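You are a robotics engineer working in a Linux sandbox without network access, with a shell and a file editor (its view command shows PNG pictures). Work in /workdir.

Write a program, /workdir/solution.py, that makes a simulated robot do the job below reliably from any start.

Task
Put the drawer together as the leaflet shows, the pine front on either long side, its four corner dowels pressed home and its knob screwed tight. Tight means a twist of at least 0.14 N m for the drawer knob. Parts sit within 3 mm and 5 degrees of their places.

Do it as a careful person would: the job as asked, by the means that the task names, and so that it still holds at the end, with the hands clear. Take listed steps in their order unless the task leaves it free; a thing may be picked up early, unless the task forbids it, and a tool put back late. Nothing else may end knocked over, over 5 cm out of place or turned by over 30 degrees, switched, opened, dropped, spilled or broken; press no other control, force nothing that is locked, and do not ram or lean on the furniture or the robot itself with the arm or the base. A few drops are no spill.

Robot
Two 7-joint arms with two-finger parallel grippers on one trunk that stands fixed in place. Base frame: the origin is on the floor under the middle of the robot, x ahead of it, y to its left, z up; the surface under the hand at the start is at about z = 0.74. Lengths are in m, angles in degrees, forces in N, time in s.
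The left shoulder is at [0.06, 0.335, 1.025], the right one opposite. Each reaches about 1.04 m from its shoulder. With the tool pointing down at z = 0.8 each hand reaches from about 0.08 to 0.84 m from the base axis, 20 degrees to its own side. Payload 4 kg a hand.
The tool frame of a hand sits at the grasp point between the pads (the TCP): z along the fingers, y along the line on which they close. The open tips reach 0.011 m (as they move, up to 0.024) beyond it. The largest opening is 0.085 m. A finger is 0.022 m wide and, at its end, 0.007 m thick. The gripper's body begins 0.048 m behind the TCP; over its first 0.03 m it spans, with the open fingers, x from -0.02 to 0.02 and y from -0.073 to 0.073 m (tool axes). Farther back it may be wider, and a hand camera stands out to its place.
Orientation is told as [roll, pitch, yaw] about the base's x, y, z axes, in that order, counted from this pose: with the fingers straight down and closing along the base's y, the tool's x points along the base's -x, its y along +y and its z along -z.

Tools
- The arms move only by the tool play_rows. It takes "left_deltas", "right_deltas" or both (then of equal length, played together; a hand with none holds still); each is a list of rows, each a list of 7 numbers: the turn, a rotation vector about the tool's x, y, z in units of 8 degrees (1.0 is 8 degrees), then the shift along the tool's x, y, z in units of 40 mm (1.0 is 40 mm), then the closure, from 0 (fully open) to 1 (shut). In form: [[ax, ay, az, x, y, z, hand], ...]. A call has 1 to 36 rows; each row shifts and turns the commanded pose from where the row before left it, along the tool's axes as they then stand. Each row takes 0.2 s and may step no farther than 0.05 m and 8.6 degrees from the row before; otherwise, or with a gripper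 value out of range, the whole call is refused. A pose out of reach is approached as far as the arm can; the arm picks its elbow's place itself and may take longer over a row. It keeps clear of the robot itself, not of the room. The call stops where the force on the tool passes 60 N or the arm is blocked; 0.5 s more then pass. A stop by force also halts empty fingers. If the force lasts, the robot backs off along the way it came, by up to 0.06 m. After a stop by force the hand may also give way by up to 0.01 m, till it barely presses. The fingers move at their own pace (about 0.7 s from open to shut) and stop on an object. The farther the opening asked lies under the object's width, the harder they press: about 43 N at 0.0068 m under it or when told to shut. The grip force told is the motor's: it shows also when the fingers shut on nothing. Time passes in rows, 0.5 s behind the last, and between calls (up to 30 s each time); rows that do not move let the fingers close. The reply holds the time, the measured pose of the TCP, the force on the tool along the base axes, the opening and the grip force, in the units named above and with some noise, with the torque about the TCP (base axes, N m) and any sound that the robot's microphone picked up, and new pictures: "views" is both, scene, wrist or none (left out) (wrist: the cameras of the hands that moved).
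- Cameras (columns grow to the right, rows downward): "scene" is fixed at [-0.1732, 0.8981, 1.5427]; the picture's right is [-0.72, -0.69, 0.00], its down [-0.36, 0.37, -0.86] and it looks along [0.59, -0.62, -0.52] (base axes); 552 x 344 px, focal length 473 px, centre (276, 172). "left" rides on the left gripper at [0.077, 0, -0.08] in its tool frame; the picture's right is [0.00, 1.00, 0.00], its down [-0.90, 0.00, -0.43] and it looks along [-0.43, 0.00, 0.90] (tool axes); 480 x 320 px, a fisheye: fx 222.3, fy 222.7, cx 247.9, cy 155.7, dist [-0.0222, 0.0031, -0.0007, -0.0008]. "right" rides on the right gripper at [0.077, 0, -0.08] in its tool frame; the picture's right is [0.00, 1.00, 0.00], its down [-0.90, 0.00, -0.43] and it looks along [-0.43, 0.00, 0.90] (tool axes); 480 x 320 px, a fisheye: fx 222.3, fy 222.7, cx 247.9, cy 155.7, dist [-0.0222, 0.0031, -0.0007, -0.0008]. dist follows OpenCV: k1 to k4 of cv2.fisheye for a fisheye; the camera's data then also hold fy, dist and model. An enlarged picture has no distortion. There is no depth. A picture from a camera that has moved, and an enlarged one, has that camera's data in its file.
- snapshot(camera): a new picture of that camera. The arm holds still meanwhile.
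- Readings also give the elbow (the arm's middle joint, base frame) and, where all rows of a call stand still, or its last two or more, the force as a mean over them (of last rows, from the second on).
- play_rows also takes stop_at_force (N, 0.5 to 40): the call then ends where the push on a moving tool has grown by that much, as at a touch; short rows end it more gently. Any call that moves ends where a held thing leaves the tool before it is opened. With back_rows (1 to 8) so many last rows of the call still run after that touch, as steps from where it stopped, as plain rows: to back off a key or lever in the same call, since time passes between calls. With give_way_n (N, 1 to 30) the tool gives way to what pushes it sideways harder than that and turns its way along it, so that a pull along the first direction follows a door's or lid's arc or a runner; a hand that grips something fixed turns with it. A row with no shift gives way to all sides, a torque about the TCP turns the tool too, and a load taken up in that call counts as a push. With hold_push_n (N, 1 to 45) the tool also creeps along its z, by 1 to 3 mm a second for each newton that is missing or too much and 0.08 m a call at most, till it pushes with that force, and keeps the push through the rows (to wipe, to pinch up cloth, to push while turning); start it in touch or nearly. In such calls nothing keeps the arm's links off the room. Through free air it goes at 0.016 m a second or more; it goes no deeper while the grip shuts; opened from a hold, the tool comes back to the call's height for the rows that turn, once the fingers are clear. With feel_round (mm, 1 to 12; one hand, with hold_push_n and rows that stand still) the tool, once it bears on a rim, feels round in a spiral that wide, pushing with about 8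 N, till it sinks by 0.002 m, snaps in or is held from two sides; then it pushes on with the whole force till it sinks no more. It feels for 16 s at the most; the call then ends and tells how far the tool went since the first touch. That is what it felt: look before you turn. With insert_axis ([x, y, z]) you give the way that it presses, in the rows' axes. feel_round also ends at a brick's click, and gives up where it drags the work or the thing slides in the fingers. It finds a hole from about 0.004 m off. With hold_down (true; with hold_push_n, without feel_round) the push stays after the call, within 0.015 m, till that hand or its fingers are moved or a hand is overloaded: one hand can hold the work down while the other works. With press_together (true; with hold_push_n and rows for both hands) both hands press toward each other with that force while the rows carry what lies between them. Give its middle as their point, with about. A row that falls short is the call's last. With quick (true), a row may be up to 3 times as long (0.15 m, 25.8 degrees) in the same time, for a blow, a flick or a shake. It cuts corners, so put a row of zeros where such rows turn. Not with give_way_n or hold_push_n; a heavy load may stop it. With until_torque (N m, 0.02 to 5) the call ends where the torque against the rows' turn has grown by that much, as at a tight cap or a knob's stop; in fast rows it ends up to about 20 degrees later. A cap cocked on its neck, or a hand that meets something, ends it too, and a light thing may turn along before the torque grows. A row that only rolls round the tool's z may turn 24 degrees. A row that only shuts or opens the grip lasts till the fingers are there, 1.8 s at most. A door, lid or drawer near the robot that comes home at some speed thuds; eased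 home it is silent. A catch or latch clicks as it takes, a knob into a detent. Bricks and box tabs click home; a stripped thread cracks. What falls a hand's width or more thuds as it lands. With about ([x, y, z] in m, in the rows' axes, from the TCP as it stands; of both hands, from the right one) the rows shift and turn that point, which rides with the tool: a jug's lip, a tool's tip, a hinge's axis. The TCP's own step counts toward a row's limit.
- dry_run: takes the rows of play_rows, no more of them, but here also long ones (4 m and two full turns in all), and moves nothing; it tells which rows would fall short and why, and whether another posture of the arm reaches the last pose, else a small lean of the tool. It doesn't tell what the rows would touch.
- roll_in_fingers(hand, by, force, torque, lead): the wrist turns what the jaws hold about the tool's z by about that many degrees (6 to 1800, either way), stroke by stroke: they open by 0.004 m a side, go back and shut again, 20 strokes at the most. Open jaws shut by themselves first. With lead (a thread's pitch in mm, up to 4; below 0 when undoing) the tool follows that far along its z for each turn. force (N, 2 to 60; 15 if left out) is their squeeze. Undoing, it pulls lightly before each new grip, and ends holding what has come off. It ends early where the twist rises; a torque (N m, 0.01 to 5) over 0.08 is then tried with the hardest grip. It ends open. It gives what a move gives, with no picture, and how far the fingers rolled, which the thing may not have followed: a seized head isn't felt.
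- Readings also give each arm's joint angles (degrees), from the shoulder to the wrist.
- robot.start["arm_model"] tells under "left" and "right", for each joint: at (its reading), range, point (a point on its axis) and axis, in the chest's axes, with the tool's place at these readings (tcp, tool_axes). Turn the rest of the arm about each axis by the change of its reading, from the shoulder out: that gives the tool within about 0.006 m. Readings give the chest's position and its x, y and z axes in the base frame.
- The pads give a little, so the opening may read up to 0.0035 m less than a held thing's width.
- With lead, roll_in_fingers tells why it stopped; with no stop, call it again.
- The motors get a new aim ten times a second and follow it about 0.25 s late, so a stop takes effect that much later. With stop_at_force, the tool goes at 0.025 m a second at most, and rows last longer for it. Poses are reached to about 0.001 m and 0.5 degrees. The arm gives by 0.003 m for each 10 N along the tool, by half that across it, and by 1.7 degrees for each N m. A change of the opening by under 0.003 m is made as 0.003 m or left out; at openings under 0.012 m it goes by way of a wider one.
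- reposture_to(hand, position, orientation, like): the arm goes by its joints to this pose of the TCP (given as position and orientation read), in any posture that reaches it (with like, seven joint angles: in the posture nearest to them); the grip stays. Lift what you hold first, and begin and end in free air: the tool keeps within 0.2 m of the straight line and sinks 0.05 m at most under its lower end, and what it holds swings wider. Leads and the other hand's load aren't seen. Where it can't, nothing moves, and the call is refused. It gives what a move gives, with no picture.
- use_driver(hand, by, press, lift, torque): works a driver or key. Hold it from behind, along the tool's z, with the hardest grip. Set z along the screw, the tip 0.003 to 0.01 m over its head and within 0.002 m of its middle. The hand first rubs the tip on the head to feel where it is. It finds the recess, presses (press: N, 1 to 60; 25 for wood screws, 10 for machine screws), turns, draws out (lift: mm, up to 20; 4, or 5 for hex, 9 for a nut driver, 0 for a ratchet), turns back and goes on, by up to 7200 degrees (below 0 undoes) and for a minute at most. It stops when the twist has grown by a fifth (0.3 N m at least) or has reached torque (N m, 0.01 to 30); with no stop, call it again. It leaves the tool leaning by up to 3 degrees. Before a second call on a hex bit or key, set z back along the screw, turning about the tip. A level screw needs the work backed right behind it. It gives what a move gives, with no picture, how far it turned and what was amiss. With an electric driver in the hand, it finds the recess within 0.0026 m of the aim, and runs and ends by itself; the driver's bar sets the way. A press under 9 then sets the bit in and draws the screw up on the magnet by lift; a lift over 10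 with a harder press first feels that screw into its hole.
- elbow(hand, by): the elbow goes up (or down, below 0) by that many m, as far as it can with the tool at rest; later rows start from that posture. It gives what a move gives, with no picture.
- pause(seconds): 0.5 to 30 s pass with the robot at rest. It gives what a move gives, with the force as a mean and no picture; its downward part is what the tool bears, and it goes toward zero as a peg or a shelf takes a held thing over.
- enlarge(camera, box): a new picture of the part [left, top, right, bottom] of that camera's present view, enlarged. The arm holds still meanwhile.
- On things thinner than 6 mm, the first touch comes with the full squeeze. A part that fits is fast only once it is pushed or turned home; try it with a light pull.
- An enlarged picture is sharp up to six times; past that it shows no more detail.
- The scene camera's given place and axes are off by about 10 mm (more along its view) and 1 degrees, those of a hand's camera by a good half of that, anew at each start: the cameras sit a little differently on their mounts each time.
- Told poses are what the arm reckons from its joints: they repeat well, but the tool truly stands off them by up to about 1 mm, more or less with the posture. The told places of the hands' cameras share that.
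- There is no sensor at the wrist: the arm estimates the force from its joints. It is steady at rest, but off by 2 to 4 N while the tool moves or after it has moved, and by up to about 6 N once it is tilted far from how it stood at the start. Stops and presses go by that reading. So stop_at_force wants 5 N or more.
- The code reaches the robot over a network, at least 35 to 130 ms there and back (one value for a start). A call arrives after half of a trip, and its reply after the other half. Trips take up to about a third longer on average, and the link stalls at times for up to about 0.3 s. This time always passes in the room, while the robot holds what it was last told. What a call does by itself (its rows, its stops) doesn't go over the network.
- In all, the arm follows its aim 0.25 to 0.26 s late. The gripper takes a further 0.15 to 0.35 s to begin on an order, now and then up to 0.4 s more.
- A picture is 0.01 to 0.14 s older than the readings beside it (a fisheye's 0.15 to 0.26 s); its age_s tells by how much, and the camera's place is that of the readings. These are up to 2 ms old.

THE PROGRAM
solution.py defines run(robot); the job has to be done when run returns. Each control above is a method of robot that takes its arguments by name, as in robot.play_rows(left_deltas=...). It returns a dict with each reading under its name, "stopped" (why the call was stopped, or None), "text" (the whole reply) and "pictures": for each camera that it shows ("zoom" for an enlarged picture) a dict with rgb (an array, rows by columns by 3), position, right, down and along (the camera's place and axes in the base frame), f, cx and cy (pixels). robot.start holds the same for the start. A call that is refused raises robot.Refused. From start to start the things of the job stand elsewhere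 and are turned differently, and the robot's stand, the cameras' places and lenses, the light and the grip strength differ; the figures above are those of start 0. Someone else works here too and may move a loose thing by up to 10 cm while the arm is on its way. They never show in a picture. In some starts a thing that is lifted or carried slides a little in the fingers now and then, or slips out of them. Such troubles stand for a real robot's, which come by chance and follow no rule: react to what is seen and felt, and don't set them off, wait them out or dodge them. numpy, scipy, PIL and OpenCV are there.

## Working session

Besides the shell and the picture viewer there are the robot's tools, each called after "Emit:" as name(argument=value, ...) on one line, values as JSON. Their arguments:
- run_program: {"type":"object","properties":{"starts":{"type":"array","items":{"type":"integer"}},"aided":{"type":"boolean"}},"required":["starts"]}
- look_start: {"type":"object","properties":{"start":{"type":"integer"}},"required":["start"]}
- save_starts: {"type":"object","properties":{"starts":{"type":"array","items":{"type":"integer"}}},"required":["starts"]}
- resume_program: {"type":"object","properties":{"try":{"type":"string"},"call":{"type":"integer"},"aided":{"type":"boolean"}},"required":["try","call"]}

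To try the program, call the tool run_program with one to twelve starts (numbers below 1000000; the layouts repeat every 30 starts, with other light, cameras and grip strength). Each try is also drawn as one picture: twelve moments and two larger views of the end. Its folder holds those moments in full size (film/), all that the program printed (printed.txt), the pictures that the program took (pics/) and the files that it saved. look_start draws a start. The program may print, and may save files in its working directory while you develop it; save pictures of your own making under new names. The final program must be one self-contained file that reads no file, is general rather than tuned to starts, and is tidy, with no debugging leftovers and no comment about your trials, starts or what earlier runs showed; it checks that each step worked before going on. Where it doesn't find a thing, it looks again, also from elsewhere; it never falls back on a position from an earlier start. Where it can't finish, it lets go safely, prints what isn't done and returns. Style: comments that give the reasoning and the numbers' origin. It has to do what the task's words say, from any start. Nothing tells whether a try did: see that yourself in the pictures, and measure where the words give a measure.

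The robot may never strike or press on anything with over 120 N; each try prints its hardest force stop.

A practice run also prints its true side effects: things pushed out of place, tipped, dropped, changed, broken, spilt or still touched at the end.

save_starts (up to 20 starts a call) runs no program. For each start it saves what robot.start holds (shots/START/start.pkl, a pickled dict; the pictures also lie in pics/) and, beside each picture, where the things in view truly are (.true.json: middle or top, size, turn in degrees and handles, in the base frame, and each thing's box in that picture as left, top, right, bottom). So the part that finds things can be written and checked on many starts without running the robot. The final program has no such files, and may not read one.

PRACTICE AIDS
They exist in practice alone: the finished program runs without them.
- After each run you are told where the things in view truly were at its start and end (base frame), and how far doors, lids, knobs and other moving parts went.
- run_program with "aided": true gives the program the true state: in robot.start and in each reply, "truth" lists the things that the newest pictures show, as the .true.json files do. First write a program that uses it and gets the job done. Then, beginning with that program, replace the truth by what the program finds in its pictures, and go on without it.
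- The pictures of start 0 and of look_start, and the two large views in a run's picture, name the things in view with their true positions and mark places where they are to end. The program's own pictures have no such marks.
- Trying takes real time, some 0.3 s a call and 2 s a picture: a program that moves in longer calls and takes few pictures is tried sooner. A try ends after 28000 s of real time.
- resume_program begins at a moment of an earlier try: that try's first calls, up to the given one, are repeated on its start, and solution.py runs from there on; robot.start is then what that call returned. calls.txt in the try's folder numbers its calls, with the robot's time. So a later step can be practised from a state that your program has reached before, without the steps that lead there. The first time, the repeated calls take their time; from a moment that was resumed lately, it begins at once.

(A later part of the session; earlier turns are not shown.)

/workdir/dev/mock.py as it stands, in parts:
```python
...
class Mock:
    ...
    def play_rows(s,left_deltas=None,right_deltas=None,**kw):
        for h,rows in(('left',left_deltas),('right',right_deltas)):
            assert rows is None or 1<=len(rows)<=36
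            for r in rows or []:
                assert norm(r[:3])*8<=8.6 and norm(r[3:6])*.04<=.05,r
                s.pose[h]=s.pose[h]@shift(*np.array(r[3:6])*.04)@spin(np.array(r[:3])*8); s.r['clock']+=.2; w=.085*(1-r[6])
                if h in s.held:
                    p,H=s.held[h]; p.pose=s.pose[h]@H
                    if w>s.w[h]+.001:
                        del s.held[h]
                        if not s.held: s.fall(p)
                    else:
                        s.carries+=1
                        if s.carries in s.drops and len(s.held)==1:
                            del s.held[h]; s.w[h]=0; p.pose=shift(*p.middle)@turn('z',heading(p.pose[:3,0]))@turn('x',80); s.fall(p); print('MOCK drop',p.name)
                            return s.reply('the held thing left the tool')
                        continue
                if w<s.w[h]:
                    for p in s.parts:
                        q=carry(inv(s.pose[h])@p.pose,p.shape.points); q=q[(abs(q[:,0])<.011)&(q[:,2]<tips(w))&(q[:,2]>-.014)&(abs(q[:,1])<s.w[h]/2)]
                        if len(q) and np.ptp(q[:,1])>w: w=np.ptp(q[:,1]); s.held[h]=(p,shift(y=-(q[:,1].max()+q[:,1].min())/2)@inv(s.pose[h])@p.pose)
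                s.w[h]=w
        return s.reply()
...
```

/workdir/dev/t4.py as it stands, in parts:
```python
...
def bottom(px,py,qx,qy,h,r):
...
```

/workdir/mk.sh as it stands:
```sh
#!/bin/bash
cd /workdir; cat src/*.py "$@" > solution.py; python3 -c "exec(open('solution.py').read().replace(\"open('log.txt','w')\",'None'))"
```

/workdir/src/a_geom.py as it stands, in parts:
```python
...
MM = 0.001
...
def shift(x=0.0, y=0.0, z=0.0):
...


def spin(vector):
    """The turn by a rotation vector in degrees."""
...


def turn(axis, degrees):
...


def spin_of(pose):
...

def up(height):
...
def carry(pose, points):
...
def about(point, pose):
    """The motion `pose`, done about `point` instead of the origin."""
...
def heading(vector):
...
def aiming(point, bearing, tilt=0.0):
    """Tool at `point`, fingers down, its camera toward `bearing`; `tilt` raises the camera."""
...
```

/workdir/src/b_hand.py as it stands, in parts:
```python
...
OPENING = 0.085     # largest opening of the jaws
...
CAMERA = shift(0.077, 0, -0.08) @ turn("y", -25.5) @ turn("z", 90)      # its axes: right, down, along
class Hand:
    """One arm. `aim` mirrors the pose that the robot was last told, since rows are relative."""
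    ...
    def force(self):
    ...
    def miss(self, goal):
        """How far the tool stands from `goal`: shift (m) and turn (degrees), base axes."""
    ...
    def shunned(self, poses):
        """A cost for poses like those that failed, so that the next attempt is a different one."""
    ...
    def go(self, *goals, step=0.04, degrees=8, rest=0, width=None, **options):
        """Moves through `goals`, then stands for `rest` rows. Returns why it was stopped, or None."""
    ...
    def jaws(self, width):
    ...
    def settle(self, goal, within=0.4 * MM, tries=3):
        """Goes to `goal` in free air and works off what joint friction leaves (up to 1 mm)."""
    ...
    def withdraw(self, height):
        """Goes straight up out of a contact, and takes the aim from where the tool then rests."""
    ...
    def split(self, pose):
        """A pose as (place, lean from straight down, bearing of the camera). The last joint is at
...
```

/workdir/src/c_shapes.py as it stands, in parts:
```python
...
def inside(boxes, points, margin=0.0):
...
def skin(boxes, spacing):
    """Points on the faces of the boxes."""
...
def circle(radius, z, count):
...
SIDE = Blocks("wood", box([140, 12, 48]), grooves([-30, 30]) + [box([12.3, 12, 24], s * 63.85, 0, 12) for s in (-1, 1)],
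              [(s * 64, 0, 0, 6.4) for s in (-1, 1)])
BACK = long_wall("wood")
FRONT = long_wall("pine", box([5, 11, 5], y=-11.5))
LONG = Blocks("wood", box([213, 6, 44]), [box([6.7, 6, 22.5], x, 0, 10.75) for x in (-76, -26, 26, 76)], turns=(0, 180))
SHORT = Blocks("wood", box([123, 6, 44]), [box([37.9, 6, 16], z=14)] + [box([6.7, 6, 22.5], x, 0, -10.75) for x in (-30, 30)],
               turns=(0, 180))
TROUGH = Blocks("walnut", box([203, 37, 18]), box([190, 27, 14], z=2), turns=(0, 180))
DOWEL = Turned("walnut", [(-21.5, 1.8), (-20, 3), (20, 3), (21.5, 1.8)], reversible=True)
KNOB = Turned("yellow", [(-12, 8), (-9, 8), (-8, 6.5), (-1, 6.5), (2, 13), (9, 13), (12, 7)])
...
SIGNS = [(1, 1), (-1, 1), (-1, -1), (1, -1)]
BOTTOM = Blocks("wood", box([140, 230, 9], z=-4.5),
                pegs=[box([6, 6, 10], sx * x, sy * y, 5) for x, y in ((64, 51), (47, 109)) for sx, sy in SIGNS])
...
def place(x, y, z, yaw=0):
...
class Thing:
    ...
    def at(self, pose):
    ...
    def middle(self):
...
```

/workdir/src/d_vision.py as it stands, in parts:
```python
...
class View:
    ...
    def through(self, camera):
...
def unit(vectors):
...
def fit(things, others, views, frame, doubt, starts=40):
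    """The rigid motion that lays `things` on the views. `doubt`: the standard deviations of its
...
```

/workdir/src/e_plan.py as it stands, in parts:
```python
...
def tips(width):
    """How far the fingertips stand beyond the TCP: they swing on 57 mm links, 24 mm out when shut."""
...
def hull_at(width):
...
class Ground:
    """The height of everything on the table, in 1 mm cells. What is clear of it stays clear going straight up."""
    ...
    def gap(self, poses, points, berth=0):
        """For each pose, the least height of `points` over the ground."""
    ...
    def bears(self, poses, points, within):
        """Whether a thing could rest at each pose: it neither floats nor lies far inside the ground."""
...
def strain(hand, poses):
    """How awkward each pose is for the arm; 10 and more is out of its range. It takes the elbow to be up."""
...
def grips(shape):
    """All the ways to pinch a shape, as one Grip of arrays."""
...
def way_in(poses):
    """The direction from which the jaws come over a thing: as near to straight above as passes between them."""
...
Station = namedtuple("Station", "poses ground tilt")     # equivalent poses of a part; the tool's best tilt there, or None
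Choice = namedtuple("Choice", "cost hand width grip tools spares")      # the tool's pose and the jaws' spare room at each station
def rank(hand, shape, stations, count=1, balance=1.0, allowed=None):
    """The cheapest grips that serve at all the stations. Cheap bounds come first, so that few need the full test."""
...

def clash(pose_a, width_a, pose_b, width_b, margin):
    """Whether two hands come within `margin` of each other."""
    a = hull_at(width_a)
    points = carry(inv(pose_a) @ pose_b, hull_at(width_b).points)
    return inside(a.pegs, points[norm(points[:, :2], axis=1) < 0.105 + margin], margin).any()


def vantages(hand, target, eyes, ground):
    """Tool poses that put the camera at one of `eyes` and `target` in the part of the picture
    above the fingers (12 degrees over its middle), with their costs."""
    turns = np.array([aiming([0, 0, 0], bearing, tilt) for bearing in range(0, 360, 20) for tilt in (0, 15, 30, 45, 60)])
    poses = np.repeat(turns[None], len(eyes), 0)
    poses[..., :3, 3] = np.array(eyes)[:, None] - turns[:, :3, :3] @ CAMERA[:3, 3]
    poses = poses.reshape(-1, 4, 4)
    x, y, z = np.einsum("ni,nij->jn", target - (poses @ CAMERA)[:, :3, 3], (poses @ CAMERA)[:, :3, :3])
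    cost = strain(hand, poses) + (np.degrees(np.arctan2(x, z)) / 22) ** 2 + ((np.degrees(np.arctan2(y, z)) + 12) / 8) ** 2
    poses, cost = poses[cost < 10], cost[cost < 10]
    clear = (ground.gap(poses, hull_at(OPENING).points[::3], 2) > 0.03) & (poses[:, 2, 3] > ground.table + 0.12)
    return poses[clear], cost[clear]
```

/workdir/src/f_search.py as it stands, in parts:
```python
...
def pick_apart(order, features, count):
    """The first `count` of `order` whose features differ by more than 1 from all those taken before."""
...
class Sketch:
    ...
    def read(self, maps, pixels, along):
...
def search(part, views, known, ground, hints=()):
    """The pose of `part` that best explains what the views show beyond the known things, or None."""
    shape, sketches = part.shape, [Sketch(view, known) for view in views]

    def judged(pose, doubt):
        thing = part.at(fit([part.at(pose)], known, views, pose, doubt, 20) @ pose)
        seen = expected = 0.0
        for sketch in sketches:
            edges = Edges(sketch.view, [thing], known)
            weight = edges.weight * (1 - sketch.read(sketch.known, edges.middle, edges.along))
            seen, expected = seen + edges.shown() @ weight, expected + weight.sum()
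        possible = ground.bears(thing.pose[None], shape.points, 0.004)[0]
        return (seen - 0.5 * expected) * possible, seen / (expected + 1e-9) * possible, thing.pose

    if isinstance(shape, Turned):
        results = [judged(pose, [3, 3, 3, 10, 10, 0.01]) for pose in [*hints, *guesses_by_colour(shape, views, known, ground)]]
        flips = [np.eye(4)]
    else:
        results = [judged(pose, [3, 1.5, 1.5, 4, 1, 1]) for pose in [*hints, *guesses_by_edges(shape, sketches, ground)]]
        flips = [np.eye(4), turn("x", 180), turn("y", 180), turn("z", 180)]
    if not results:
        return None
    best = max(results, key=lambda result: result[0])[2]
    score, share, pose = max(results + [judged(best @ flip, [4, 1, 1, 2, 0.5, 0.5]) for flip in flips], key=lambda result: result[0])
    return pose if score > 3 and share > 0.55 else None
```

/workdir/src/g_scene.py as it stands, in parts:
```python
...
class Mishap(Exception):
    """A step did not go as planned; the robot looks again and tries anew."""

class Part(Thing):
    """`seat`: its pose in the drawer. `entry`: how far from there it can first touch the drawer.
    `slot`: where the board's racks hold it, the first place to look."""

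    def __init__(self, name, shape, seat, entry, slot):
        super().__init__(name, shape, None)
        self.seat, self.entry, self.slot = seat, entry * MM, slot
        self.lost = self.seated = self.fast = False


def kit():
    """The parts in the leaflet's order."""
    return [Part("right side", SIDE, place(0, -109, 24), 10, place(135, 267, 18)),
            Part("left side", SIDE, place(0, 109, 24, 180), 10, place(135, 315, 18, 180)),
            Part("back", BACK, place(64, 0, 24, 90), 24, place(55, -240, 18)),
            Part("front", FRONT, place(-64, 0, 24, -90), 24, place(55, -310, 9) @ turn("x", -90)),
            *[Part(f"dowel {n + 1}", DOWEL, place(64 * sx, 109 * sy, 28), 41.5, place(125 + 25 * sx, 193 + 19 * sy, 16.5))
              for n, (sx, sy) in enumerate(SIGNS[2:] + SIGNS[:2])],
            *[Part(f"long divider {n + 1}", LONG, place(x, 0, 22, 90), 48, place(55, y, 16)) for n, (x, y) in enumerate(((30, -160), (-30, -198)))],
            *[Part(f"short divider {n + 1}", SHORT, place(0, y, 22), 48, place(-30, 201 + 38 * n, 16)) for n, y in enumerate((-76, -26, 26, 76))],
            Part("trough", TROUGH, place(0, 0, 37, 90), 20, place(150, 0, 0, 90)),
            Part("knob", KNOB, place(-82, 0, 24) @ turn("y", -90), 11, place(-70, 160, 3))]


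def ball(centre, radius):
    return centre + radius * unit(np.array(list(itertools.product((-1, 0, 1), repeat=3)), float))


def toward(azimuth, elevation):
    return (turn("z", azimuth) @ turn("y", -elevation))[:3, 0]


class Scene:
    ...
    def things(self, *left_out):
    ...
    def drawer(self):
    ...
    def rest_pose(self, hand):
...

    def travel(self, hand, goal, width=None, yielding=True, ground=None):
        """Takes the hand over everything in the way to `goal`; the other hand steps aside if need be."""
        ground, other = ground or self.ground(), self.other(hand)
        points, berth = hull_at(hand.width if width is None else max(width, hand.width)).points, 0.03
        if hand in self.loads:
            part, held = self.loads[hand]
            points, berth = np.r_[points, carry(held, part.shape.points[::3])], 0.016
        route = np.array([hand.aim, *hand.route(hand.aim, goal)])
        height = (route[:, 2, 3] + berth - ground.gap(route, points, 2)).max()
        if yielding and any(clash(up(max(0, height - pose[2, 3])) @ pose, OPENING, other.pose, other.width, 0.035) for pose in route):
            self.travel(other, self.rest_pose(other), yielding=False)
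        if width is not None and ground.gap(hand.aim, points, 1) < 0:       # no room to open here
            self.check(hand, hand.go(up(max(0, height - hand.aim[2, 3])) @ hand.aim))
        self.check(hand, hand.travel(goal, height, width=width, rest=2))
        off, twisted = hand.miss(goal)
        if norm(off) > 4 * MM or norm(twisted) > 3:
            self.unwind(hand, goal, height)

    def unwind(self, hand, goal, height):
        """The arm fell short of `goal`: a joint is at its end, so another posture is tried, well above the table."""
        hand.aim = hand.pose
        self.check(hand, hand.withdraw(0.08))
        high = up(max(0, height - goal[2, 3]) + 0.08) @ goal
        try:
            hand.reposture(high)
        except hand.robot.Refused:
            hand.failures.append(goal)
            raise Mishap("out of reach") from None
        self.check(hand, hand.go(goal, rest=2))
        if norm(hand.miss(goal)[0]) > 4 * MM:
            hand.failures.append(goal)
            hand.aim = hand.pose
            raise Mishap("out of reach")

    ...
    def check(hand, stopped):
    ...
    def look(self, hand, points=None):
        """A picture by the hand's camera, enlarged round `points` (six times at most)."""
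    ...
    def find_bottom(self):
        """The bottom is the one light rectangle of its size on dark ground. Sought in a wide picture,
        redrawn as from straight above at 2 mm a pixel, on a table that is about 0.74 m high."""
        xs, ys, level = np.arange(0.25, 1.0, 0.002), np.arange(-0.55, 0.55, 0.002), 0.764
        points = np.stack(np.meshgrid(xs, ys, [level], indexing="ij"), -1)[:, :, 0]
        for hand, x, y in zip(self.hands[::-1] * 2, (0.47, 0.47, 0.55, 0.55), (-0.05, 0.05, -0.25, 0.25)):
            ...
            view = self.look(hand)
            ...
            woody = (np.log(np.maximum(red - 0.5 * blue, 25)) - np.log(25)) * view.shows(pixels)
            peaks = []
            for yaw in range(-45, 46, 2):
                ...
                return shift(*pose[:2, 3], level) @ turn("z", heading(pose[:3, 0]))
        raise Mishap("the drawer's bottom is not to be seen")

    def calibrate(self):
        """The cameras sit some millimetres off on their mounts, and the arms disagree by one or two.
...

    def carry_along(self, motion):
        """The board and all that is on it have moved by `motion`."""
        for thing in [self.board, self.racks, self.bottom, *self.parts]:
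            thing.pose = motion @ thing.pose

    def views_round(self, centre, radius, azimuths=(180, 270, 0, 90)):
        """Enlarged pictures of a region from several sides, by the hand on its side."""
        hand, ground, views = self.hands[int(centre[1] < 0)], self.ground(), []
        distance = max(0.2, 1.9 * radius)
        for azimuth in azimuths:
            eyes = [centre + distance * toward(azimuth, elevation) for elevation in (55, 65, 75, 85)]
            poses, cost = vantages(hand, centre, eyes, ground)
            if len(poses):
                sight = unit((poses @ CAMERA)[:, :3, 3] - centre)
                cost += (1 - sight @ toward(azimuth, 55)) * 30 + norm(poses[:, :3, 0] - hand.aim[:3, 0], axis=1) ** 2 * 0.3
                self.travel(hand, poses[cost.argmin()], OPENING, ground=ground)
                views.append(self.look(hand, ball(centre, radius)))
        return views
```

```bash
cd /workdir && python3 - <<'E'
p='/workdir/src/f_search.py'; s=open(p).read()
s=s.replace('''    """The pose of `part` that best explains what the views show beyond the known things, or None."""''','''    """The pose of `part` that best explains what the views show beyond the known things, or None.
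    `hints` are slots and holes, where it may stand although that is inside the ground."""''')
s=s.replace('''        possible = ground.bears(thing.pose[None], shape.points, 0.004)[0]
''','''        possible = ground.bears(thing.pose[None], shape.points, 0.004)[0] or any(
            norm((inv(hint) @ thing.pose)[:2, 3]) < 3 * MM and abs(hint[:3, 2] @ thing.pose[:3, 2]) > 0.98 for hint in hints)
''')
open(p,'w').write(s)

p='/workdir/src/g_scene.py'; s=open(p).read()
a=s.index('class Part(Thing):'); b=s.index('def toward(')
s=s[:a]+'''class Part(Thing):
    """`seat`: its pose in the drawer. Heights over the seat, along its z: `entry`, where it can first
    touch the drawer, and `release`, where the fingers let go. `slot`: its place on the board, where it is sought first."""

    def __init__(self, name, shape, seat, entry, release, slot):
        super().__init__(name, shape, None)
        self.seat, self.entry, self.release, self.slot = seat, entry * MM, release * MM, slot
        self.lost = self.seated = self.done = False


def kit():
    """The parts in the leaflet's order. The front goes on the robot's side, where its knob can be turned."""
    return [Part("right side", SIDE, place(0, -109, 24), 10, 0, place(135, 267, 18)),
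            Part("left side", SIDE, place(0, 109, 24, 180), 10, 0, place(135, 315, 18, 180)),
            Part("back", BACK, place(64, 0, 24, 90), 24, 0, place(55, -240, 18)),
            Part("front", FRONT, place(-64, 0, 24, -90), 24, 0, place(55, -310, 9) @ turn("x", -90)),
            *[Part(f"dowel {n + 1}", DOWEL, place(64 * sx, 109 * sy, 28), 41.5, 19, place(125 + 25 * sx, 193 + 19 * sy, 16.5))
              for n, (sx, sy) in enumerate(SIGNS[2:] + SIGNS[:2])],
            *[Part(f"long divider {n + 1}", LONG, place(x, 0, 22, 90), 48, 0, place(55, y, 16)) for n, (x, y) in enumerate(((30, -160), (-30, -198)))],
            *[Part(f"short divider {n + 1}", SHORT, place(0, y, 22), 48, 0, place(-30, 201 + 38 * n, 16)) for n, y in enumerate((-76, -26, 26, 76))],
            Part("trough", TROUGH, place(0, 0, 37, 90), 16, 6, place(150, 0, 0, 90)),
            Part("knob", KNOB, place(-82, 0, 24) @ turn("y", -90), 11, 4.8, place(-70, 160, 3))]


def corners_of(thing, margin=0.0):
    return carry(thing.pose, skin(thing.shape.bounds[None] + [[-margin], [margin]], 1.0))


'''+s[b:]
a=s.index('    def travel(self'); b=s.index('    def unwind(')
s=s[:a]+'''    def course(self, hand, goal, ground, width=0.0):
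        """The height at which the hand and its load clear all that lies on the way to `goal`, and whether the other hand is in that way."""
        points, berth, other = hull_at(max(width, hand.width)).points, 0.03, self.other(hand)
        if hand in self.loads:
            part, held = self.loads[hand]
            points, berth = np.r_[points, carry(held, part.shape.points[::3])], 0.016
        route = np.array([hand.aim, *hand.route(hand.aim, goal)])
        height = (route[:, 2, 3] + berth - ground.gap(route, points, 2)).max()
        path = [up(max(0, height - pose[2, 3])) @ pose for pose in route[1:]] + [goal]
        return height, any(clash(other.pose, other.width, pose, points, 0.035) for pose in path)

    def travel(self, hand, goal, width=None, yielding=True, ground=None):
        """Takes the hand over everything in the way to `goal`; the other hand steps aside if need be."""
        ground, other = ground or self.ground(), self.other(hand)
        height, blocked = self.course(hand, goal, ground, width or 0.0)
        if blocked and yielding:
            self.park(other)
        if width is not None and ground.gap(hand.aim, hull_at(width).points, 1) < 0:       # no room to open here
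            self.check(hand, hand.go(up(max(0, height - hand.aim[2, 3])) @ hand.aim))
        self.check(hand, hand.travel(goal, height, width=width, rest=2))
        off, twisted = hand.miss(goal)
        if norm(off) > 4 * MM or norm(twisted) > 3:
            self.unwind(hand, goal, height)

    def park(self, hand):
        self.travel(hand, self.rest_pose(hand), yielding=False)

'''+s[b:]
a=s.index('            peaks = []'); b=s.index('        raise Mishap("the drawer\'s bottom is not')
s=s[:a]+'''            matches, yaws = [], np.arange(-45, 46, 2)
            for yaw in yaws:
                x, y = np.tensordot(turn("z", -yaw)[:2, :2], np.mgrid[-75:76, -75:76] * 2, 1)
                rim = np.maximum(abs(x) - 70, abs(y) - 115)
                inner, outer = rim < -2, (rim > 2) & (rim < 14)
                matches.append(cv2.filter2D(woody, -1, inner / inner.sum() - outer / outer.sum()))
            yaws, places, found = yaws[np.argmax(matches, 0)].ravel(), points.reshape(-1, 3), []
            for peak in pick_apart(np.argsort(-np.max(matches, 0).ravel()), places / 0.08, 5):
                guess = Thing("bottom", BOTTOM, shift(*places[peak]) @ turn("z", yaws[peak]))
                pose = fit([guess], [], [view], guess.pose, [4, 4, 3, 0.3, 0.3, 1.5]) @ guess.pose
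                expected, share = evidence([guess.at(pose)], [], [view])
                found.append((share * (expected > 40), pose))
            share, pose = max(found, key=lambda result: result[0])
            if share > 0.55:
                return shift(*pose[:2, 3], level) @ turn("z", heading(pose[:3, 0]))
'''+s[b:]
a=s.index('    def carry_along(')
s=s[:a]+'''    def carry_along(self, motion):
        """The board and all that is on it have moved by `motion`."""
        for thing in [self.board, self.racks, self.bottom, *self.parts]:
            thing.pose = motion @ thing.pose

    def register(self, views, anchors, others):
        """Corrects each view's camera by things whose places are known. That takes out what the arms
        misreckon in that posture: about a millimetre and 0.2 degrees."""
        return [view.through(inv(fit(anchors, others, [view], view.camera, [1.2, 1.2, 1.2, 0.2, 0.2, 0.2], 20)) @ view.camera) for view in views]

    def views_round(self, centre, radius):
        """Enlarged pictures of a region from four sides, each by the hand that gets there best."""
        ground, views, distance = self.ground(), [], max(0.2, 1.9 * radius)
        region = centre + np.vstack([circle(radius, z, 12) for z in (-0.01, 0.045)])
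        for azimuth in (180, 270, 0, 90):
            eyes = [centre + distance * toward(azimuth + aside, elevation) for elevation in (50, 60, 70, 80) for aside in (-25, 0, 25)]
            options = []
            for hand in self.hands:
                poses, cost = vantages(hand, centre, eyes, ground)
                cost += 30 * (1 - unit((poses @ CAMERA)[:, :3, 3] - centre) @ toward(azimuth, 55)) + norm(poses[:, :3, 3] - hand.aim[:3, 3], axis=1)
                options += [(cost.min(), hand, poses[cost.argmin()])] if len(cost) else []
            if options:
                _, hand, pose = min(options, key=lambda option: option[0])
                if norm((self.other(hand).aim[:3, 3] - centre)[:2]) < radius + 0.08:       # it would hide things
                    self.park(self.other(hand))
                self.travel(hand, pose, OPENING, ground=ground)
                views.append(self.look(hand, region))
        return views

    def survey(self, centre, radius=0.15):
        """Looks round `centre`: seeks the lost parts there, and makes sure that the others are where they were."""
        views = self.views_round(centre, radius)
        if len(views) < 2:
            return
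        anchors = [thing for thing in self.things() if isinstance(thing.shape, Blocks)]
        others = [thing for thing in self.things() if thing not in anchors]
        views = self.register(views, anchors, others)
        near = [part for part in self.parts if not part.lost and norm((part.middle - centre)[:2]) < radius]
        self.seek([part for part in self.parts if part.lost], views)       # first, since these may lie on the others
        for part in near:
            self.confirm(part, views)
        self.seek([part for part in near if part.lost], views)

    def seek(self, parts, views):
        for part in parts:
            kin = [other for other in self.parts if other.shape is part.shape]
            hints = [self.board.pose @ other.slot for other in kin] + [self.seat(other) for other in kin]
            pose = search(part, views, self.things(), self.ground(), hints)
            if pose is not None:
                part.pose, part.lost = pose, False

    def confirm(self, part, views):
        """Refits a part near where it should be. Parts that are there show 70 to 90 % of their edges."""
        others = self.things(part)
        pose = fit([part], others, views, part.pose, [1.5, 1.5, 1.5, 2, 1, 1], 20) @ part.pose
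        expected, share = evidence([part.at(pose)], others, views)
        if expected < 5:
            return
        if share < 0.55:
            part.lost, part.seated, part.done = True, False, False
        elif not part.seated or self.off_seat(part, pose) > 2.5 * MM:
            part.pose, part.seated, part.done = pose, False, False

    def seat(self, part, height=0.0):
        return self.bottom.pose @ part.seat @ up(height)

    def off_seat(self, part, pose, height=0.0):
        """How far the part's farthest end is from where it belongs."""
        ends = skin(part.shape.bounds[None] * ([0, 0, 1] if isinstance(part.shape, Turned) else 1), 1.0)
        return min(norm(carry(pose, ends) - carry(self.seat(part, height) @ twin, ends), axis=1).max() for twin in part.shape.twins)
'''
open(p,'w').write(s)

p='/workdir/src/e_plan.py'; s=open(p).read()
a=s.index('def clash('); b=s.index('def vantages(')
s=s[:a]+'''def clash(pose, width, other_pose, points, margin):
    """Whether `points`, carried by `other_pose`, come within `margin` of a hand."""
    points = carry(inv(pose) @ other_pose, points)
    return inside(hull_at(width).pegs, points[norm(points[:, :2], axis=1) < 0.105 + margin], margin).any()


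'''+s[b:]
s=s.replace('''(np.degrees(np.arctan2(y, z)) + 12) / 8) ** 2
''','''(np.degrees(np.arctan2(y, z)) + 12) / 8) ** 2 + hand.shunned(poses)
''')
s+='''

def meeting(giver, taker, shape, spot, ground):
    """The part's pose over `spot` at which two hands with these grips are most at ease, and its cost."""
    poses = np.tile(shift(*spot), (6000, 1, 1))
    poses[:, :3, :3] = Rotation.random(len(poses), 0).as_matrix()
    cost = 0
    for choice in (giver, taker):
        tools = poses @ choice.grip
        cost = cost + strain(choice.hand, tools) + choice.hand.shunned(tools) + 2 * (1 + choice.hand.side * tools[:, 1, 2]) ** 2
    pose = poses[cost.argmin()]
    points = np.vstack([shape.points] + [carry(choice.grip, hull_at(choice.width + 0.02).points) for choice in (giver, taker)])
    return up(0.03 - ground.gap(pose, points, 2)[0]) @ pose, cost.min()


def handovers(giver, taker, shape, here, there, spot):
    """Pairs of grips by which one hand picks a part up near an end and the other takes it from there."""
    along = grips(shape).centre[:, 0] / shape.bounds[1, 0]
    picks = [choice for side in (-1, 1) for least in (0.5, 0.75)
             for choice in rank(giver, shape, [here], 8, 0.05, side * along > least)]
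    seats = rank(taker, shape, [there], 16) if picks else []
    found = []
    for first, second in sorted(itertools.product(picks, seats), key=lambda pair: pair[0].cost + pair[1].cost):
        wide, points = first.width + 0.016, hull_at(second.width + 0.02).points
        if not any(clash(first.grip @ up(-a), wide, second.grip @ up(-b), points, 3 * MM) for a, b in ((0, 0), (0, 0.03), (0.03, 0))):
            pose, cost = meeting(first, second, shape, spot, here.ground)
            found.append((first.cost + second.cost + cost, first, second, pose))
            if len(found) == 12:
                break
    return found
'''
open(p,'w').write(s)
E
cat > src/h_job.py <<'E'


# ---------------------------------------------------------------- the job

class Job(Scene):

    def prepare(self):
        board = self.find_bottom()
        for thing in (self.board, self.racks, self.bottom):
            thing.pose = board
        for part in self.parts:
            part.pose = board @ part.slot
        self.calibrate()
        self.survey_board()

    def survey_board(self):
        for x, y in ((55, -230), (60, 0), (55, 240)):
            self.survey(carry(self.board.pose, [x * MM, y * MM, 0]), 0.17)

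    def free_spot(self):
        """On the bare table between the board and the robot."""
        return carry(self.board.pose, [-0.19, 0, -0.024])

    # ---- taking

    def fetch(self, part):
        """Gets the part into a hand in a grip by which it can go in; returns that grip's Choice."""
        shape, ground = part.shape, self.ground(part)
        here = Station([part.pose], ground, None)
        # Tilted by 20 degrees, a hand's camera sees both what it holds and where that goes.
        there = Station([self.seat(part, part.release) @ twin for twin in shape.twins], ground, 50 if shape is KNOB else 20)
        direct = min((choice for hand in self.hands for choice in rank(hand, shape, [here, there])), key=lambda choice: choice.cost, default=None)
        relay = None
        if (not direct or direct.cost > 12) and isinstance(shape, Blocks):
            spot = self.free_spot() + [0, 0, 0.08]
            relay = min((plan for hand in self.hands for plan in handovers(hand, self.other(hand), shape, here, there, spot)),
                        key=lambda plan: plan[0], default=None)
        if direct and (not relay or direct.cost < relay[0] + 4):
            self.pick(part, direct)
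            return direct
        if relay:
            _, first, second, pose = relay
            self.pick(part, first)
            self.hand_over(part, first, second, pose)
            return second
        raise Mishap("no grip")

    def pick(self, part, choice):
        hand, goal = choice.hand, choice.tools[0]
        back = way_in(goal)
        self.travel(hand, shift(*0.045 * back) @ goal, choice.width + 2 * choice.spares[0])
        # The part may have been moved since it was last seen.
        before = part.pose
        self.confirm(part, [self.look(hand, corners_of(part, 0.01))])
        if part.lost or norm(part.middle - before[:3, 3]) > 3 * MM:
            raise Mishap(f"the {part.name} has moved")
        goal = shift(*part.middle - before[:3, 3]) @ goal
        self.check(hand, hand.settle(shift(*0.03 * back) @ goal))
        part.pose = goal @ inv(goal) @ shift(*part.middle - before[:3, 3]) @ before
        if hand.go(goal, step=0.004, rest=1, stop_at_force=8) and norm(hand.miss(goal)[0]) > 1.5 * MM:
            hand.failures.append(goal)
            raise Mishap("the fingers met something")
        self.grasp(hand, part, choice.width)
        self.check(hand, hand.go(up(0.02) @ hand.aim, step=0.01))

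    def grasp(self, hand, part, width):
        opening = hand.width
        hand.jaws(0)
        # The pads give by up to 3.5 mm.
        if not -3.6 * MM < hand.width - width < 2 * MM:
            hand.failures.append(hand.pose)
            hand.jaws(opening)
            raise Mishap(f"the fingers did not get the {part.name}")
        held = inv(hand.pose) @ part.pose
        across = carry(held, part.shape.points)[:, 1]
        self.loads[hand] = part, shift(y=-(across.min() + across.max()) / 2) @ held       # the jaws centre it

    def hand_over(self, part, first, second, pose):
        giver, taker = first.hand, second.hand
        self.travel(giver, pose @ first.grip)
        self.travel(taker, pose @ second.grip @ up(-0.14), second.width + 0.02, yielding=False)
        for distance in (0.07, 0.04):
            self.check(taker, taker.go(part.pose @ second.grip @ up(-distance), rest=2))
            self.sight(giver, [self.look(hand, corners_of(part, 0.01)) for hand in (taker, giver)], 4, 5)
        goal = part.pose @ second.grip
        self.check(taker, taker.settle(goal @ up(-0.04)))
        self.check(taker, taker.go(goal, step=0.004, rest=1, stop_at_force=10))
        self.grasp(taker, part, second.width)
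        del self.loads[giver]
        giver.jaws(first.width + 0.016)
        self.check(giver, giver.go(giver.aim @ up(-0.12), step=0.02))
        self.park(giver)

    def sight(self, hand, views, slide=3, pivot=2.5):
        """Measures anew how the part lies in the hand: it can slide along the pads (mm) and pivot between them (degrees)."""
        part, _ = self.loads[hand]
        others = self.things(part)
        frame = hand.pose @ up(tips(hand.width) - 0.01)
        part.pose = fit([part], others, views, frame, [slide, 1.2, slide, 0.7, pivot, 0.7], 80) @ part.pose
        if evidence([part], others, views)[1] < 0.45:
            raise Mishap(f"the {part.name} is not in the fingers as it should be")
        self.loads[hand] = part, inv(hand.pose) @ part.pose

    # ---- putting in

    def watch(self, hand, part):
        """Posts the free hand so that its camera sees the part from the side: the working hand's own sees it edge on."""
        other, tool = self.other(hand), hand.aim
        target = (part.middle + self.seat(part)[:3, 3]) / 2
        ground = Ground(self.things(), self.board.pose)
        eyes = [target + distance * toward(azimuth, elevation) for distance in (0.24, 0.29) for azimuth in range(0, 360, 15) for elevation in (30, 40, 50)]
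        poses, cost = vantages(other, target, eyes, ground)
        sight = unit((poses @ CAMERA)[:, :3, 3] - target)
        cost += 8 * (1 - abs(sight @ tool[:3, 1])) ** 2 + 3 * norm(poses[:, :3, 3] - other.aim[:3, 3], axis=1)
        if part.shape is KNOB:      # the drawer would hide it
            cost += 20 * np.maximum(0.2 - sight @ self.seat(part)[:3, 2], 0)
        lowered = shift(*self.seat(part)[:3, 3] - part.middle) @ tool
        for pose in poses[np.argsort(cost)[:150]]:
            if not (any(clash(working, OPENING, pose, hull_at(OPENING).points, 0.04) for working in (tool, lowered, up(0.06) @ tool))
                    or self.course(other, pose, ground, OPENING)[1]):
                return self.travel(other, pose, OPENING, yielding=False, ground=ground)
        raise Mishap("no place to watch from")

    def close_ups(self, part):
        """Pictures of the part and its seat by both cameras, corrected by what they show of the drawer."""
        points = np.r_[corners_of(part, 0.012), corners_of(part.at(self.seat(part)), 0.012)]
        anchors = [thing for thing in self.drawer() if thing is not part]
        return self.register([self.look(hand, points) for hand in self.hands], anchors, self.things(*anchors))

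    def insert(self, hand, part):
        twin = min(part.shape.twins, key=lambda twin: strain(hand, self.seat(part) @ twin @ inv(self.loads[hand][1])))

    def put_in(self, part, choice):
        """Brings the held part over its seat, lines it up by sight and lowers it by touch."""
        hand, axis = choice.hand, self.seat(part)[:3, 2]
        twin = inv(self.seat(part, part.release)) @ choice.tools[-1] @ inv(choice.grip)

        def tool(height):
            return self.seat(part, height) @ twin @ inv(self.loads[hand][1])

        def left_to_go():
            return (hand.pose @ self.loads[hand][1] - self.seat(part, part.release))[:3, 3] @ axis

        # A part may have slid by 6 mm and pivoted by 4 degrees, which is 14 mm at its end.
        self.travel(hand, tool(part.entry + 0.016))
        self.things()
        self.watch(hand, part)
        self.sight(hand, self.close_ups(part))
        for _ in range(4):
            for _ in range(4):
                self.check(hand, hand.settle(tool(part.entry + 0.005)))
                self.sight(hand, self.close_ups(part), 2, 1.5)
                if self.off_seat(part, part.pose, part.entry + 0.005) < 1.2 * MM:
                    break
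            self.check(hand, hand.settle(tool(part.entry + 0.002), 0.3 * MM))
            for feel in (False, True):
                if feel:
                    self.bear(hand, hand.go(hand.aim, rest=1, hold_push_n=8 if part.shape is KNOB else 14, feel_round=3,
                                            insert_axis=(-axis @ hand.aim[:3, :3]).tolist()))
                    hand.aim = hand.pose
                depth = max(left_to_go(), 0) + 1.5 * MM
                self.bear(hand, hand.go(shift(*-depth * axis) @ hand.aim, step=0.002, rest=1, stop_at_force=8))
                if left_to_go() > 1.2 * MM:     # it may be home all the same, if it has slid in the fingers
                    self.sight(hand, self.close_ups(part), 2, 1.5)
                if left_to_go() < 1.5 * MM:
                    return
            self.check(hand, hand.go(shift(*(part.entry - part.release + 0.005 - left_to_go()) * axis) @ hand.aim, step=0.01))
        hand.failures.append(choice.tools[-1])
        raise Mishap(f"the {part.name} does not go in")

    @staticmethod
    def bear(hand, stopped):
        """A stop is expected here, unless it was for the loss of the part."""
        if hand.width < 2 * MM or "left the tool" in (stopped or ""):
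            raise Mishap(f"the part slipped out of the {hand.name} hand")

    def let_go(self, hand, width):
        self.things()
        del self.loads[hand]
        hand.jaws(width)
        self.check(hand, hand.go(shift(*0.035 * way_in(hand.aim)) @ hand.aim, step=0.012, rest=2))

    def inspect(self, part):
        """Measures a part that has been let go over its seat; returns how far it is from it."""
        part.pose = self.seat(part, part.shape is DOWEL and MM)
        views, others = self.close_ups(part), self.things(part)
        poses = [fit([part.at(pose)], others, views, pose, [1, 0.7, 3, 1, 1.5, 0.5], 40) @ pose
                 for pose in (self.seat(part, height) for height in np.arange(0, part.release + 0.009, 0.008))]
        share, part.pose = max(((evidence([part.at(pose)], others, views)[1], pose) for pose in poses), key=lambda result: result[0])
        if share < 0.5:
            raise Mishap(f"the {part.name} is not in its place")
        return self.off_seat(part, part.pose)

    def press(self, hand, point, force, until=None):
        """Pushes straight down on `point` with the shut fingertips, in steps, up to `force` or until a sound is heard."""
        ground = self.ground()
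        poses = np.array([aiming(point + [0, 0, tips(0)], bearing) for bearing in range(0, 360, 30)])
        goal = poses[(strain(hand, poses) + 0.3 * norm(poses[:, :3, 0] - hand.aim[:3, 0], axis=1)).argmin()]
        self.travel(hand, up(0.012) @ goal, 0.0, ground=ground)
        self.check(hand, hand.settle(up(0.006) @ goal))
        unloaded, hand.heard = hand.force[2], ""
        hand.go(up(-0.025) @ goal, step=0.002, stop_at_force=8)
        for _ in range(25):
            missing = force - (hand.force[2] - unloaded)
            if missing < 1 or (until and until in hand.heard) or norm(hand.miss(goal)[0][:2]) > 5 * MM:
                break
            # The arm gives by 0.3 to 0.8 mm a newton.
            if hand.go(up(-np.clip(0.3 * MM * missing, MM, 4 * MM)) @ hand.aim, step=0.002, rest=1):
                break
        self.check(hand, hand.go(up(0.02) @ goal, step=0.01, rest=2))

    def settle_in(self, hand, part):
        """Makes sure that the part is home, and presses on it where it stands proud."""
        if part.shape is DOWEL:
            for _ in range(3):
                self.inspect(part)
                if norm((inv(self.seat(part)) @ part.pose)[:2, 3]) > 2 * MM:
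                    break
                self.press(hand, self.seat(part, max(0.0, (part.middle - self.seat(part)[:3, 3])[2]) + 0.0215)[:3, 3], 52, "snap")
                if "snap" in hand.heard or self.inspect(part) < 0.6 * MM:
                    return
        else:
            for _ in range(4):
                off = self.inspect(part)
                if off < 1.5 * MM:
                    return
                if off > 0.02:
                    break
                top = carry(part.pose, part.shape.points)
                top = top[top[:, 2] > top[:, 2].max() - 0.5 * MM].mean(0)
                self.press(hand, top + 0.25 * (part.middle - top) * [1, 1, 0], 18)
        raise Mishap(f"the {part.name} is not home")

    def screw(self, hand, part):
        """Turns the knob by swinging the hand round the stud: the hand cannot lie along it, 48 mm over the table."""
        seat, head = self.seat(part), self.seat(part, part.release + 0.0055)[:3, 3]
        start, axis, ground = hand.aim, -seat[:3, 2], self.ground(part)

        def swung(angle, advance):
            return shift(*advance * axis) @ about(head, spin(axis * angle)) @ start

        def limit(sign):
            poses = np.array([swung(sign * angle, part.release) for angle in range(5, 50, 5)])
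            return sign * 5 * np.cumprod((strain(hand, poses) < 7) & (ground.gap(poses, hull_at(0.036).points) > 0)).sum()

        def swing_to(a, b, advance, step):
            return hand.go(*[swung(angle, advance) for angle in np.linspace(a, b, int(abs(b - a) / step) + 2)[1:]], rest=2)

        low, high, turned, squeeze = limit(-1), limit(1), 0, 0.0235
        self.park(self.other(hand))
        self.check(hand, swing_to(0, low, 1.0 * MM, 5))
        twists = []
        while turned < 3200:
            # The thread's pitch is 0.8 mm; a millimetre more keeps a light push on it.
            advance = min(turned / 360 * 0.8 * MM, part.release) + (1.5 if turned < 100 else 0.7) * MM
            self.check(hand, swing_to(low, high, advance, 5))
            turned += high - low
            loaded = hand.moment @ axis
            self.loads.pop(hand, None)
            hand.go(hand.aim, width=0.034, rest=2)
            twists.append(hand.moment @ axis - loaded)
            log("stroke", turned, round(loaded, 2), round(twists[-1], 2), hand.force, hand.heard)
            if len(twists) > 3 and min(twists[-2:]) > 0.2:
                break
            self.check(hand, swing_to(high, low, advance, 8))
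            hand.jaws(squeeze)
        self.check(hand, swing_to(high, 0, advance, 8))
        self.check(hand, hand.go(shift(*-0.03 * axis) @ hand.aim, step=0.012))

    # ---- the whole

    def install(self, part):
        choice = self.fetch(part)
        self.put_in(part, choice)
        if part.shape is KNOB:
            self.screw(choice.hand, part)
        else:
            self.let_go(choice.hand, choice.width + 2 * choice.spares[-1])
            self.settle_in(choice.hand, part)
        part.pose, part.seated, part.done = self.seat(part), True, True

    def recover(self, part):
        """After a mishap: frees the hands and finds out where things lie now."""
        self.things()
        for hand in self.hands:
            hand.aim = hand.pose
            if hand in self.loads:
                del self.loads[hand]
                part.lost = True
                if hand.width > 2 * MM:
                    hand.go(up(-0.1) @ hand.aim, step=0.005, stop_at_force=6)
                    hand.jaws(hand.width + 0.012)
            if hand.aim[2, 3] < self.bottom.middle[2] + 0.12:
                hand.withdraw(0.07)
        self.survey(np.r_[part.middle[:2], self.bottom.middle[2]])
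        if any(other.lost for other in self.parts):
            self.survey_board()


def run(robot):
    job = Job(robot)
    job.prepare()
    for _ in range(40):
        part = next((part for part in job.parts if not part.done), None)
        if part is None:
            break
        try:
            if part.lost:
                raise Mishap("lost")
            job.install(part)
        except Mishap as mishap:
            print(f"{part.name}: {mishap}")
            job.recover(part)
    for hand in job.hands:
        job.park(hand)
E
python3 - <<'E'
p='/workdir/src/h_job.py'; s=open(p).read()
a=s.index('    def insert(self'); b=s.index('    def put_in(')
s=s[:a]+s[b:]
s=s.replace("part.pose = goal @ inv(goal) @ shift(*part.middle - before[:3, 3]) @ before","part.pose = shift(*part.middle - before[:3, 3]) @ before")
open(p,'w').write(s)
E
cat > dev/dbg.py <<'E'

import pickle,os,time,sys,traceback
np.set_printoptions(precision=1,suppress=True,linewidth=220)
LOG=open('log.txt','w'); T0=time.time(); ST=dict(n=0,clock=0,pic=0,truth=[],job=None,dumps=0)
def log(*a):
    print(f"[{ST['n']} {ST['clock']:.0f}s {time.time()-T0:.0f}r]",*a,file=LOG,flush=True)
_call=Hand.call
def call(self,control,**kw):
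    r=_call(self,control,**kw); ST['n']+=1; ST['clock']=r.get('clock',ST['clock'])
    if r.get('truth'): ST['truth']=r['truth']
    if r.get('stopped'): log('   stop',self.name,r['stopped'][:75],'F',self.force,'w',round(self.width*1e3,1))
    for l in r['text'].splitlines():
        if 'heard' in l or 'since the first' in l or 'short' in l[:60]: log('   ',l[:150])
    return r
Hand.call=call
def dump(name,**kw):
    pickle.dump(kw,open(name+'.pkl','wb'))
def flat(v):
    return dict(picture=v.picture,camera=v.camera,tool=v.tool,name=v.name,hands=[(h.pose,h.shape.width) for h in v.hands],truth=[])
def dp(a,b):
    return np.r_[(a[:3,3]-b[:3,3])*1e3,spin_of(a@inv(b))]
def desc(P):
    return f"{P[:3,3]*1e3} x{np.round(P[:3,0]*100).astype(int)} z{np.round(P[:3,2]*100).astype(int)}"
def tdesc(h,P):
    s=h.split(P); return f"{h.name} {s[:3]*1e3} lean{s[3:5]} b{s[5+1]:.0f}"
def state(J): return [(t.name,t.pose,getattr(t,'lost',0),getattr(t,'seated',0)) for t in [J.board,J.racks,J.bottom]+J.parts]
def keep(J,tag,views):
    ST['dumps']+=1; n=f"d{ST['dumps']:03d}_{tag}"; dump(n,views=[flat(v) for v in views],state=state(J)); return n
def wrapm(cls,name,before=None,after=None):
    f=getattr(cls,name)
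    def g(self,*a,**k):
        c=before(self,*a,**k) if before else None
        try: r=f(self,*a,**k)
        except Mishap:
            if after: after(self,c,None,*a,**k)
            raise
        if after: after(self,c,r,*a,**k)
        return r
    setattr(cls,name,g)
_ev=evidence
def evidence(t,o,v):
    r=_ev(t,o,v); ST['ev']=np.round([r[0],r[1]*100]); return r
wrapm(Job,'install',lambda J,p:log('INSTALL',p.name,desc(p.pose)))
wrapm(Job,'recover',lambda J,p:log('RECOVER',p.name,repr(sys.exc_info()[1])))
wrapm(Job,'pick',lambda J,p,c:log(' pick',f'cost {c.cost:.1f} w{c.width*1e3:.0f}',np.array(c.spares)*1e3,'grip',desc(c.grip),'|',*[tdesc(c.hand,t) for t in c.tools]))
wrapm(Job,'hand_over',lambda J,p,a,b,P:log(' handover',f'cost {b.cost:.1f}','grip',desc(b.grip),'|',tdesc(a.hand,P@a.grip),tdesc(b.hand,P@b.grip),'|',tdesc(b.hand,b.tools[0])))
wrapm(Job,'grasp',None,lambda J,c,r,h,p,w:log('  grasp',round(h.width*1e3,1),h.force))
wrapm(Job,'watch',None,lambda J,c,r,h,p:log('  watch',tdesc(J.other(h),J.other(h).aim)))
wrapm(Job,'sight',lambda J,h,*a:J.loads[h][1],lambda J,c,r,h,v,*a:log('  sight',dp(inv(h.pose)@J.loads[h][0].pose,c),ST['ev'],'rel seat',dp(J.loads[h][0].pose,J.seat(J.loads[h][0]))[:3],keep(J,'sight',v)))
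wrapm(Job,'let_go',lambda J,h,w:log('  let go',dp(h.pose@J.loads[h][1],J.seat(J.loads[h][0]))[:3],h.force))
def cu(J,c,r,p): ST['cu']=r
wrapm(Job,'close_ups',None,cu)
wrapm(Job,'inspect',None,lambda J,c,r,p:log('  inspect',r and round(r*1e3,1),dp(p.pose,J.seat(p)),ST['ev'],keep(J,'inspect',ST['cu'])))
wrapm(Job,'press',None,lambda J,c,r,h,*a:log('  pressed',h.heard))
wrapm(Job,'calibrate',None,lambda J,c,r:log('cal',desc(J.bottom.pose),heading(J.bottom.pose[:3,0]),J.hands[0].bias*1e3))
wrapm(Job,'unwind',lambda J,h,g,_:log('  UNWIND',tdesc(h,g),dp(h.pose,g),h.readings[h.name+'_joint angles'],strain(h,g)))
def cf(J,c,r,p,v):
    if p.lost or len(v)==1 or abs(dp(p.pose,c)).max()>1.2 or ST['ev'][1]<68: log('  confirm',p.name,'LOST'*p.lost,dp(p.pose,c),ST['ev'],keep(J,'confirm',v) if p.lost and len(v)==1 else '')
wrapm(Job,'confirm',lambda J,p,v:p.pose,cf)
def sk(J,P,v): return keep(J,'seek',v) if P else None
wrapm(Job,'seek',sk,lambda J,c,r,P,v:[log('  seek',p.name,'NOT FOUND' if p.lost else (desc(p.pose),np.round(_ev([p],J.things(p),v),2).tolist()),c) for p in P])
wrapm(Job,'survey',lambda J,c,*a:log(' survey',c*1e3))
def rg(J,c,r,v,*a):
    d=np.array([dp(b.camera,a.camera) for a,b in zip(v,r)])
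    if abs(d[:,:3]).max()>2 or abs(d[:,3:]).max()>.4: log('  register',*d)
wrapm(Job,'register',None,rg)
_run=run
def run(robot):
    try: _run(robot)
    except Exception: log(traceback.format_exc()); print(traceback.format_exc()[-600:])
    log('END')
E
./mk.sh dev/dbg.py && (time timeout 570 python3 dev/mock.py 1; cut -c1-250 /tmp/mock/log.txt | head -70)
```

```text
[1 6s 0r]     heard: snap
[2 13s 0r]     heard: snap
[3 13s 2r]     heard: snap
[4 16s 2r]     heard: snap
[5 17s 6r]     heard: snap
[6 20s 6r]     heard: snap
[7 21s 9r]     heard: snap
[8 24s 9r]     heard: snap
[9 24s 12r]     heard: snap
[10 28s 13r]     heard: snap
[11 29s 16r]     heard: snap
[12 33s 16r]     heard: snap
[13 33s 19r]     heard: snap
[14 36s 19r]     heard: snap
[15 37s 22r]     heard: snap
[16 41s 22r]     heard: snap
[17 45s 22r]     heard: snap
[18 45s 26r]     heard: snap
[19 49s 26r]     heard: snap
[20 49s 29r]     heard: snap
[21 52s 29r]     heard: snap
[22 53s 32r]     heard: snap
[23 59s 32r]     heard: snap
[24 59s 35r]     heard: snap
[25 62s 36r]     heard: snap
[26 63s 39r]     heard: snap
[27 66s 39r]     heard: snap
[28 67s 42r]     heard: snap
[28 67s 42r] cal [615.1  60.  764.4] x[100   0   0] z[  0   0 100] 0.03831124252155184 [ 0.  -0.1  0.1]
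[28 67s 42r]  survey [ 670.3 -170.   764.4]
[29 71s 42r]     heard: snap
[30 74s 42r]     heard: snap
[31 75s 45r]     heard: snap
[32 80s 45r]     heard: snap
[33 81s 48r]     heard: snap
[34 84s 48r]     heard: snap
[35 85s 50r]     heard: snap
[36 88s 50r]     heard: snap
[37 93s 50r]     heard: snap
[38 94s 53r]     heard: snap
[38 94s 54r]  survey [675.1  60.  764.4]
[39 99s 54r]     heard: snap
[40 99s 57r]     heard: snap
[41 103s 57r]     heard: snap
[42 107s 57r]     heard: snap
[43 108s 60r]     heard: snap
[44 112s 60r]     heard: snap
[45 116s 60r]     heard: snap
[46 117s 63r]     heard: snap
[47 120s 63r]     heard: snap
[48 121s 66r]     heard: snap
[48 121s 67r]   confirm trough LOST [ 0.  0.  0.  0.  0. -0.] [434.  20.] 
[48 121s 70r]   seek trough ('[757.2  38.1 764.3] x[  3 100   0] z[  0   0 100]', [417.22, 0.79]) d001_seek
[48 121s 70r]  survey [670.  300.  764.4]
[49 126s 71r]     heard: snap
[50 127s 74r]     heard: snap
[51 130s 74r]     heard: snap
[52 131s 76r]     heard: snap
[53 136s 76r]     heard: snap
[54 136s 79r]     heard: snap
[55 139s 79r]     heard: snap
[56 140s 81r]     heard: snap
[56 140s 82r]   confirm knob LOST [0. 0. 0. 0. 0. 0.] [64.  1.] 
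[56 140s 89r]   seek knob ('[589.1 229.1 768.4] x[100   0   1] z[ -1  -3 100]', [58.4, 0.84]) d002_seek
[56 140s 89r] INSTALL right side [750.  327.1 782.3] x[100   0   0] z[  0   0 100]
[56 140s 90r]  pick cost 0.5 w12 [7. 7.] grip [-6.8  0.  25.4] x[97  0 26] z[ 26   0 -97] | left [743.2 327.1 807.7] lean[  0. -15.] b0 left [608.4 -49.1 813.8] lean[  0. -15.] b0
[57 144s 90r]     heard: snap
[58 144s 92r]     heard: snap
[58 144s 92r]   confirm right side  [ 0.   0.1  0.1  0.2 -0.1 -0.1] [58. 82.] 
[59 146s 92r]     heard: snap
real	9m30.013s
user	12m13.538s
sys	1m9.897s
```

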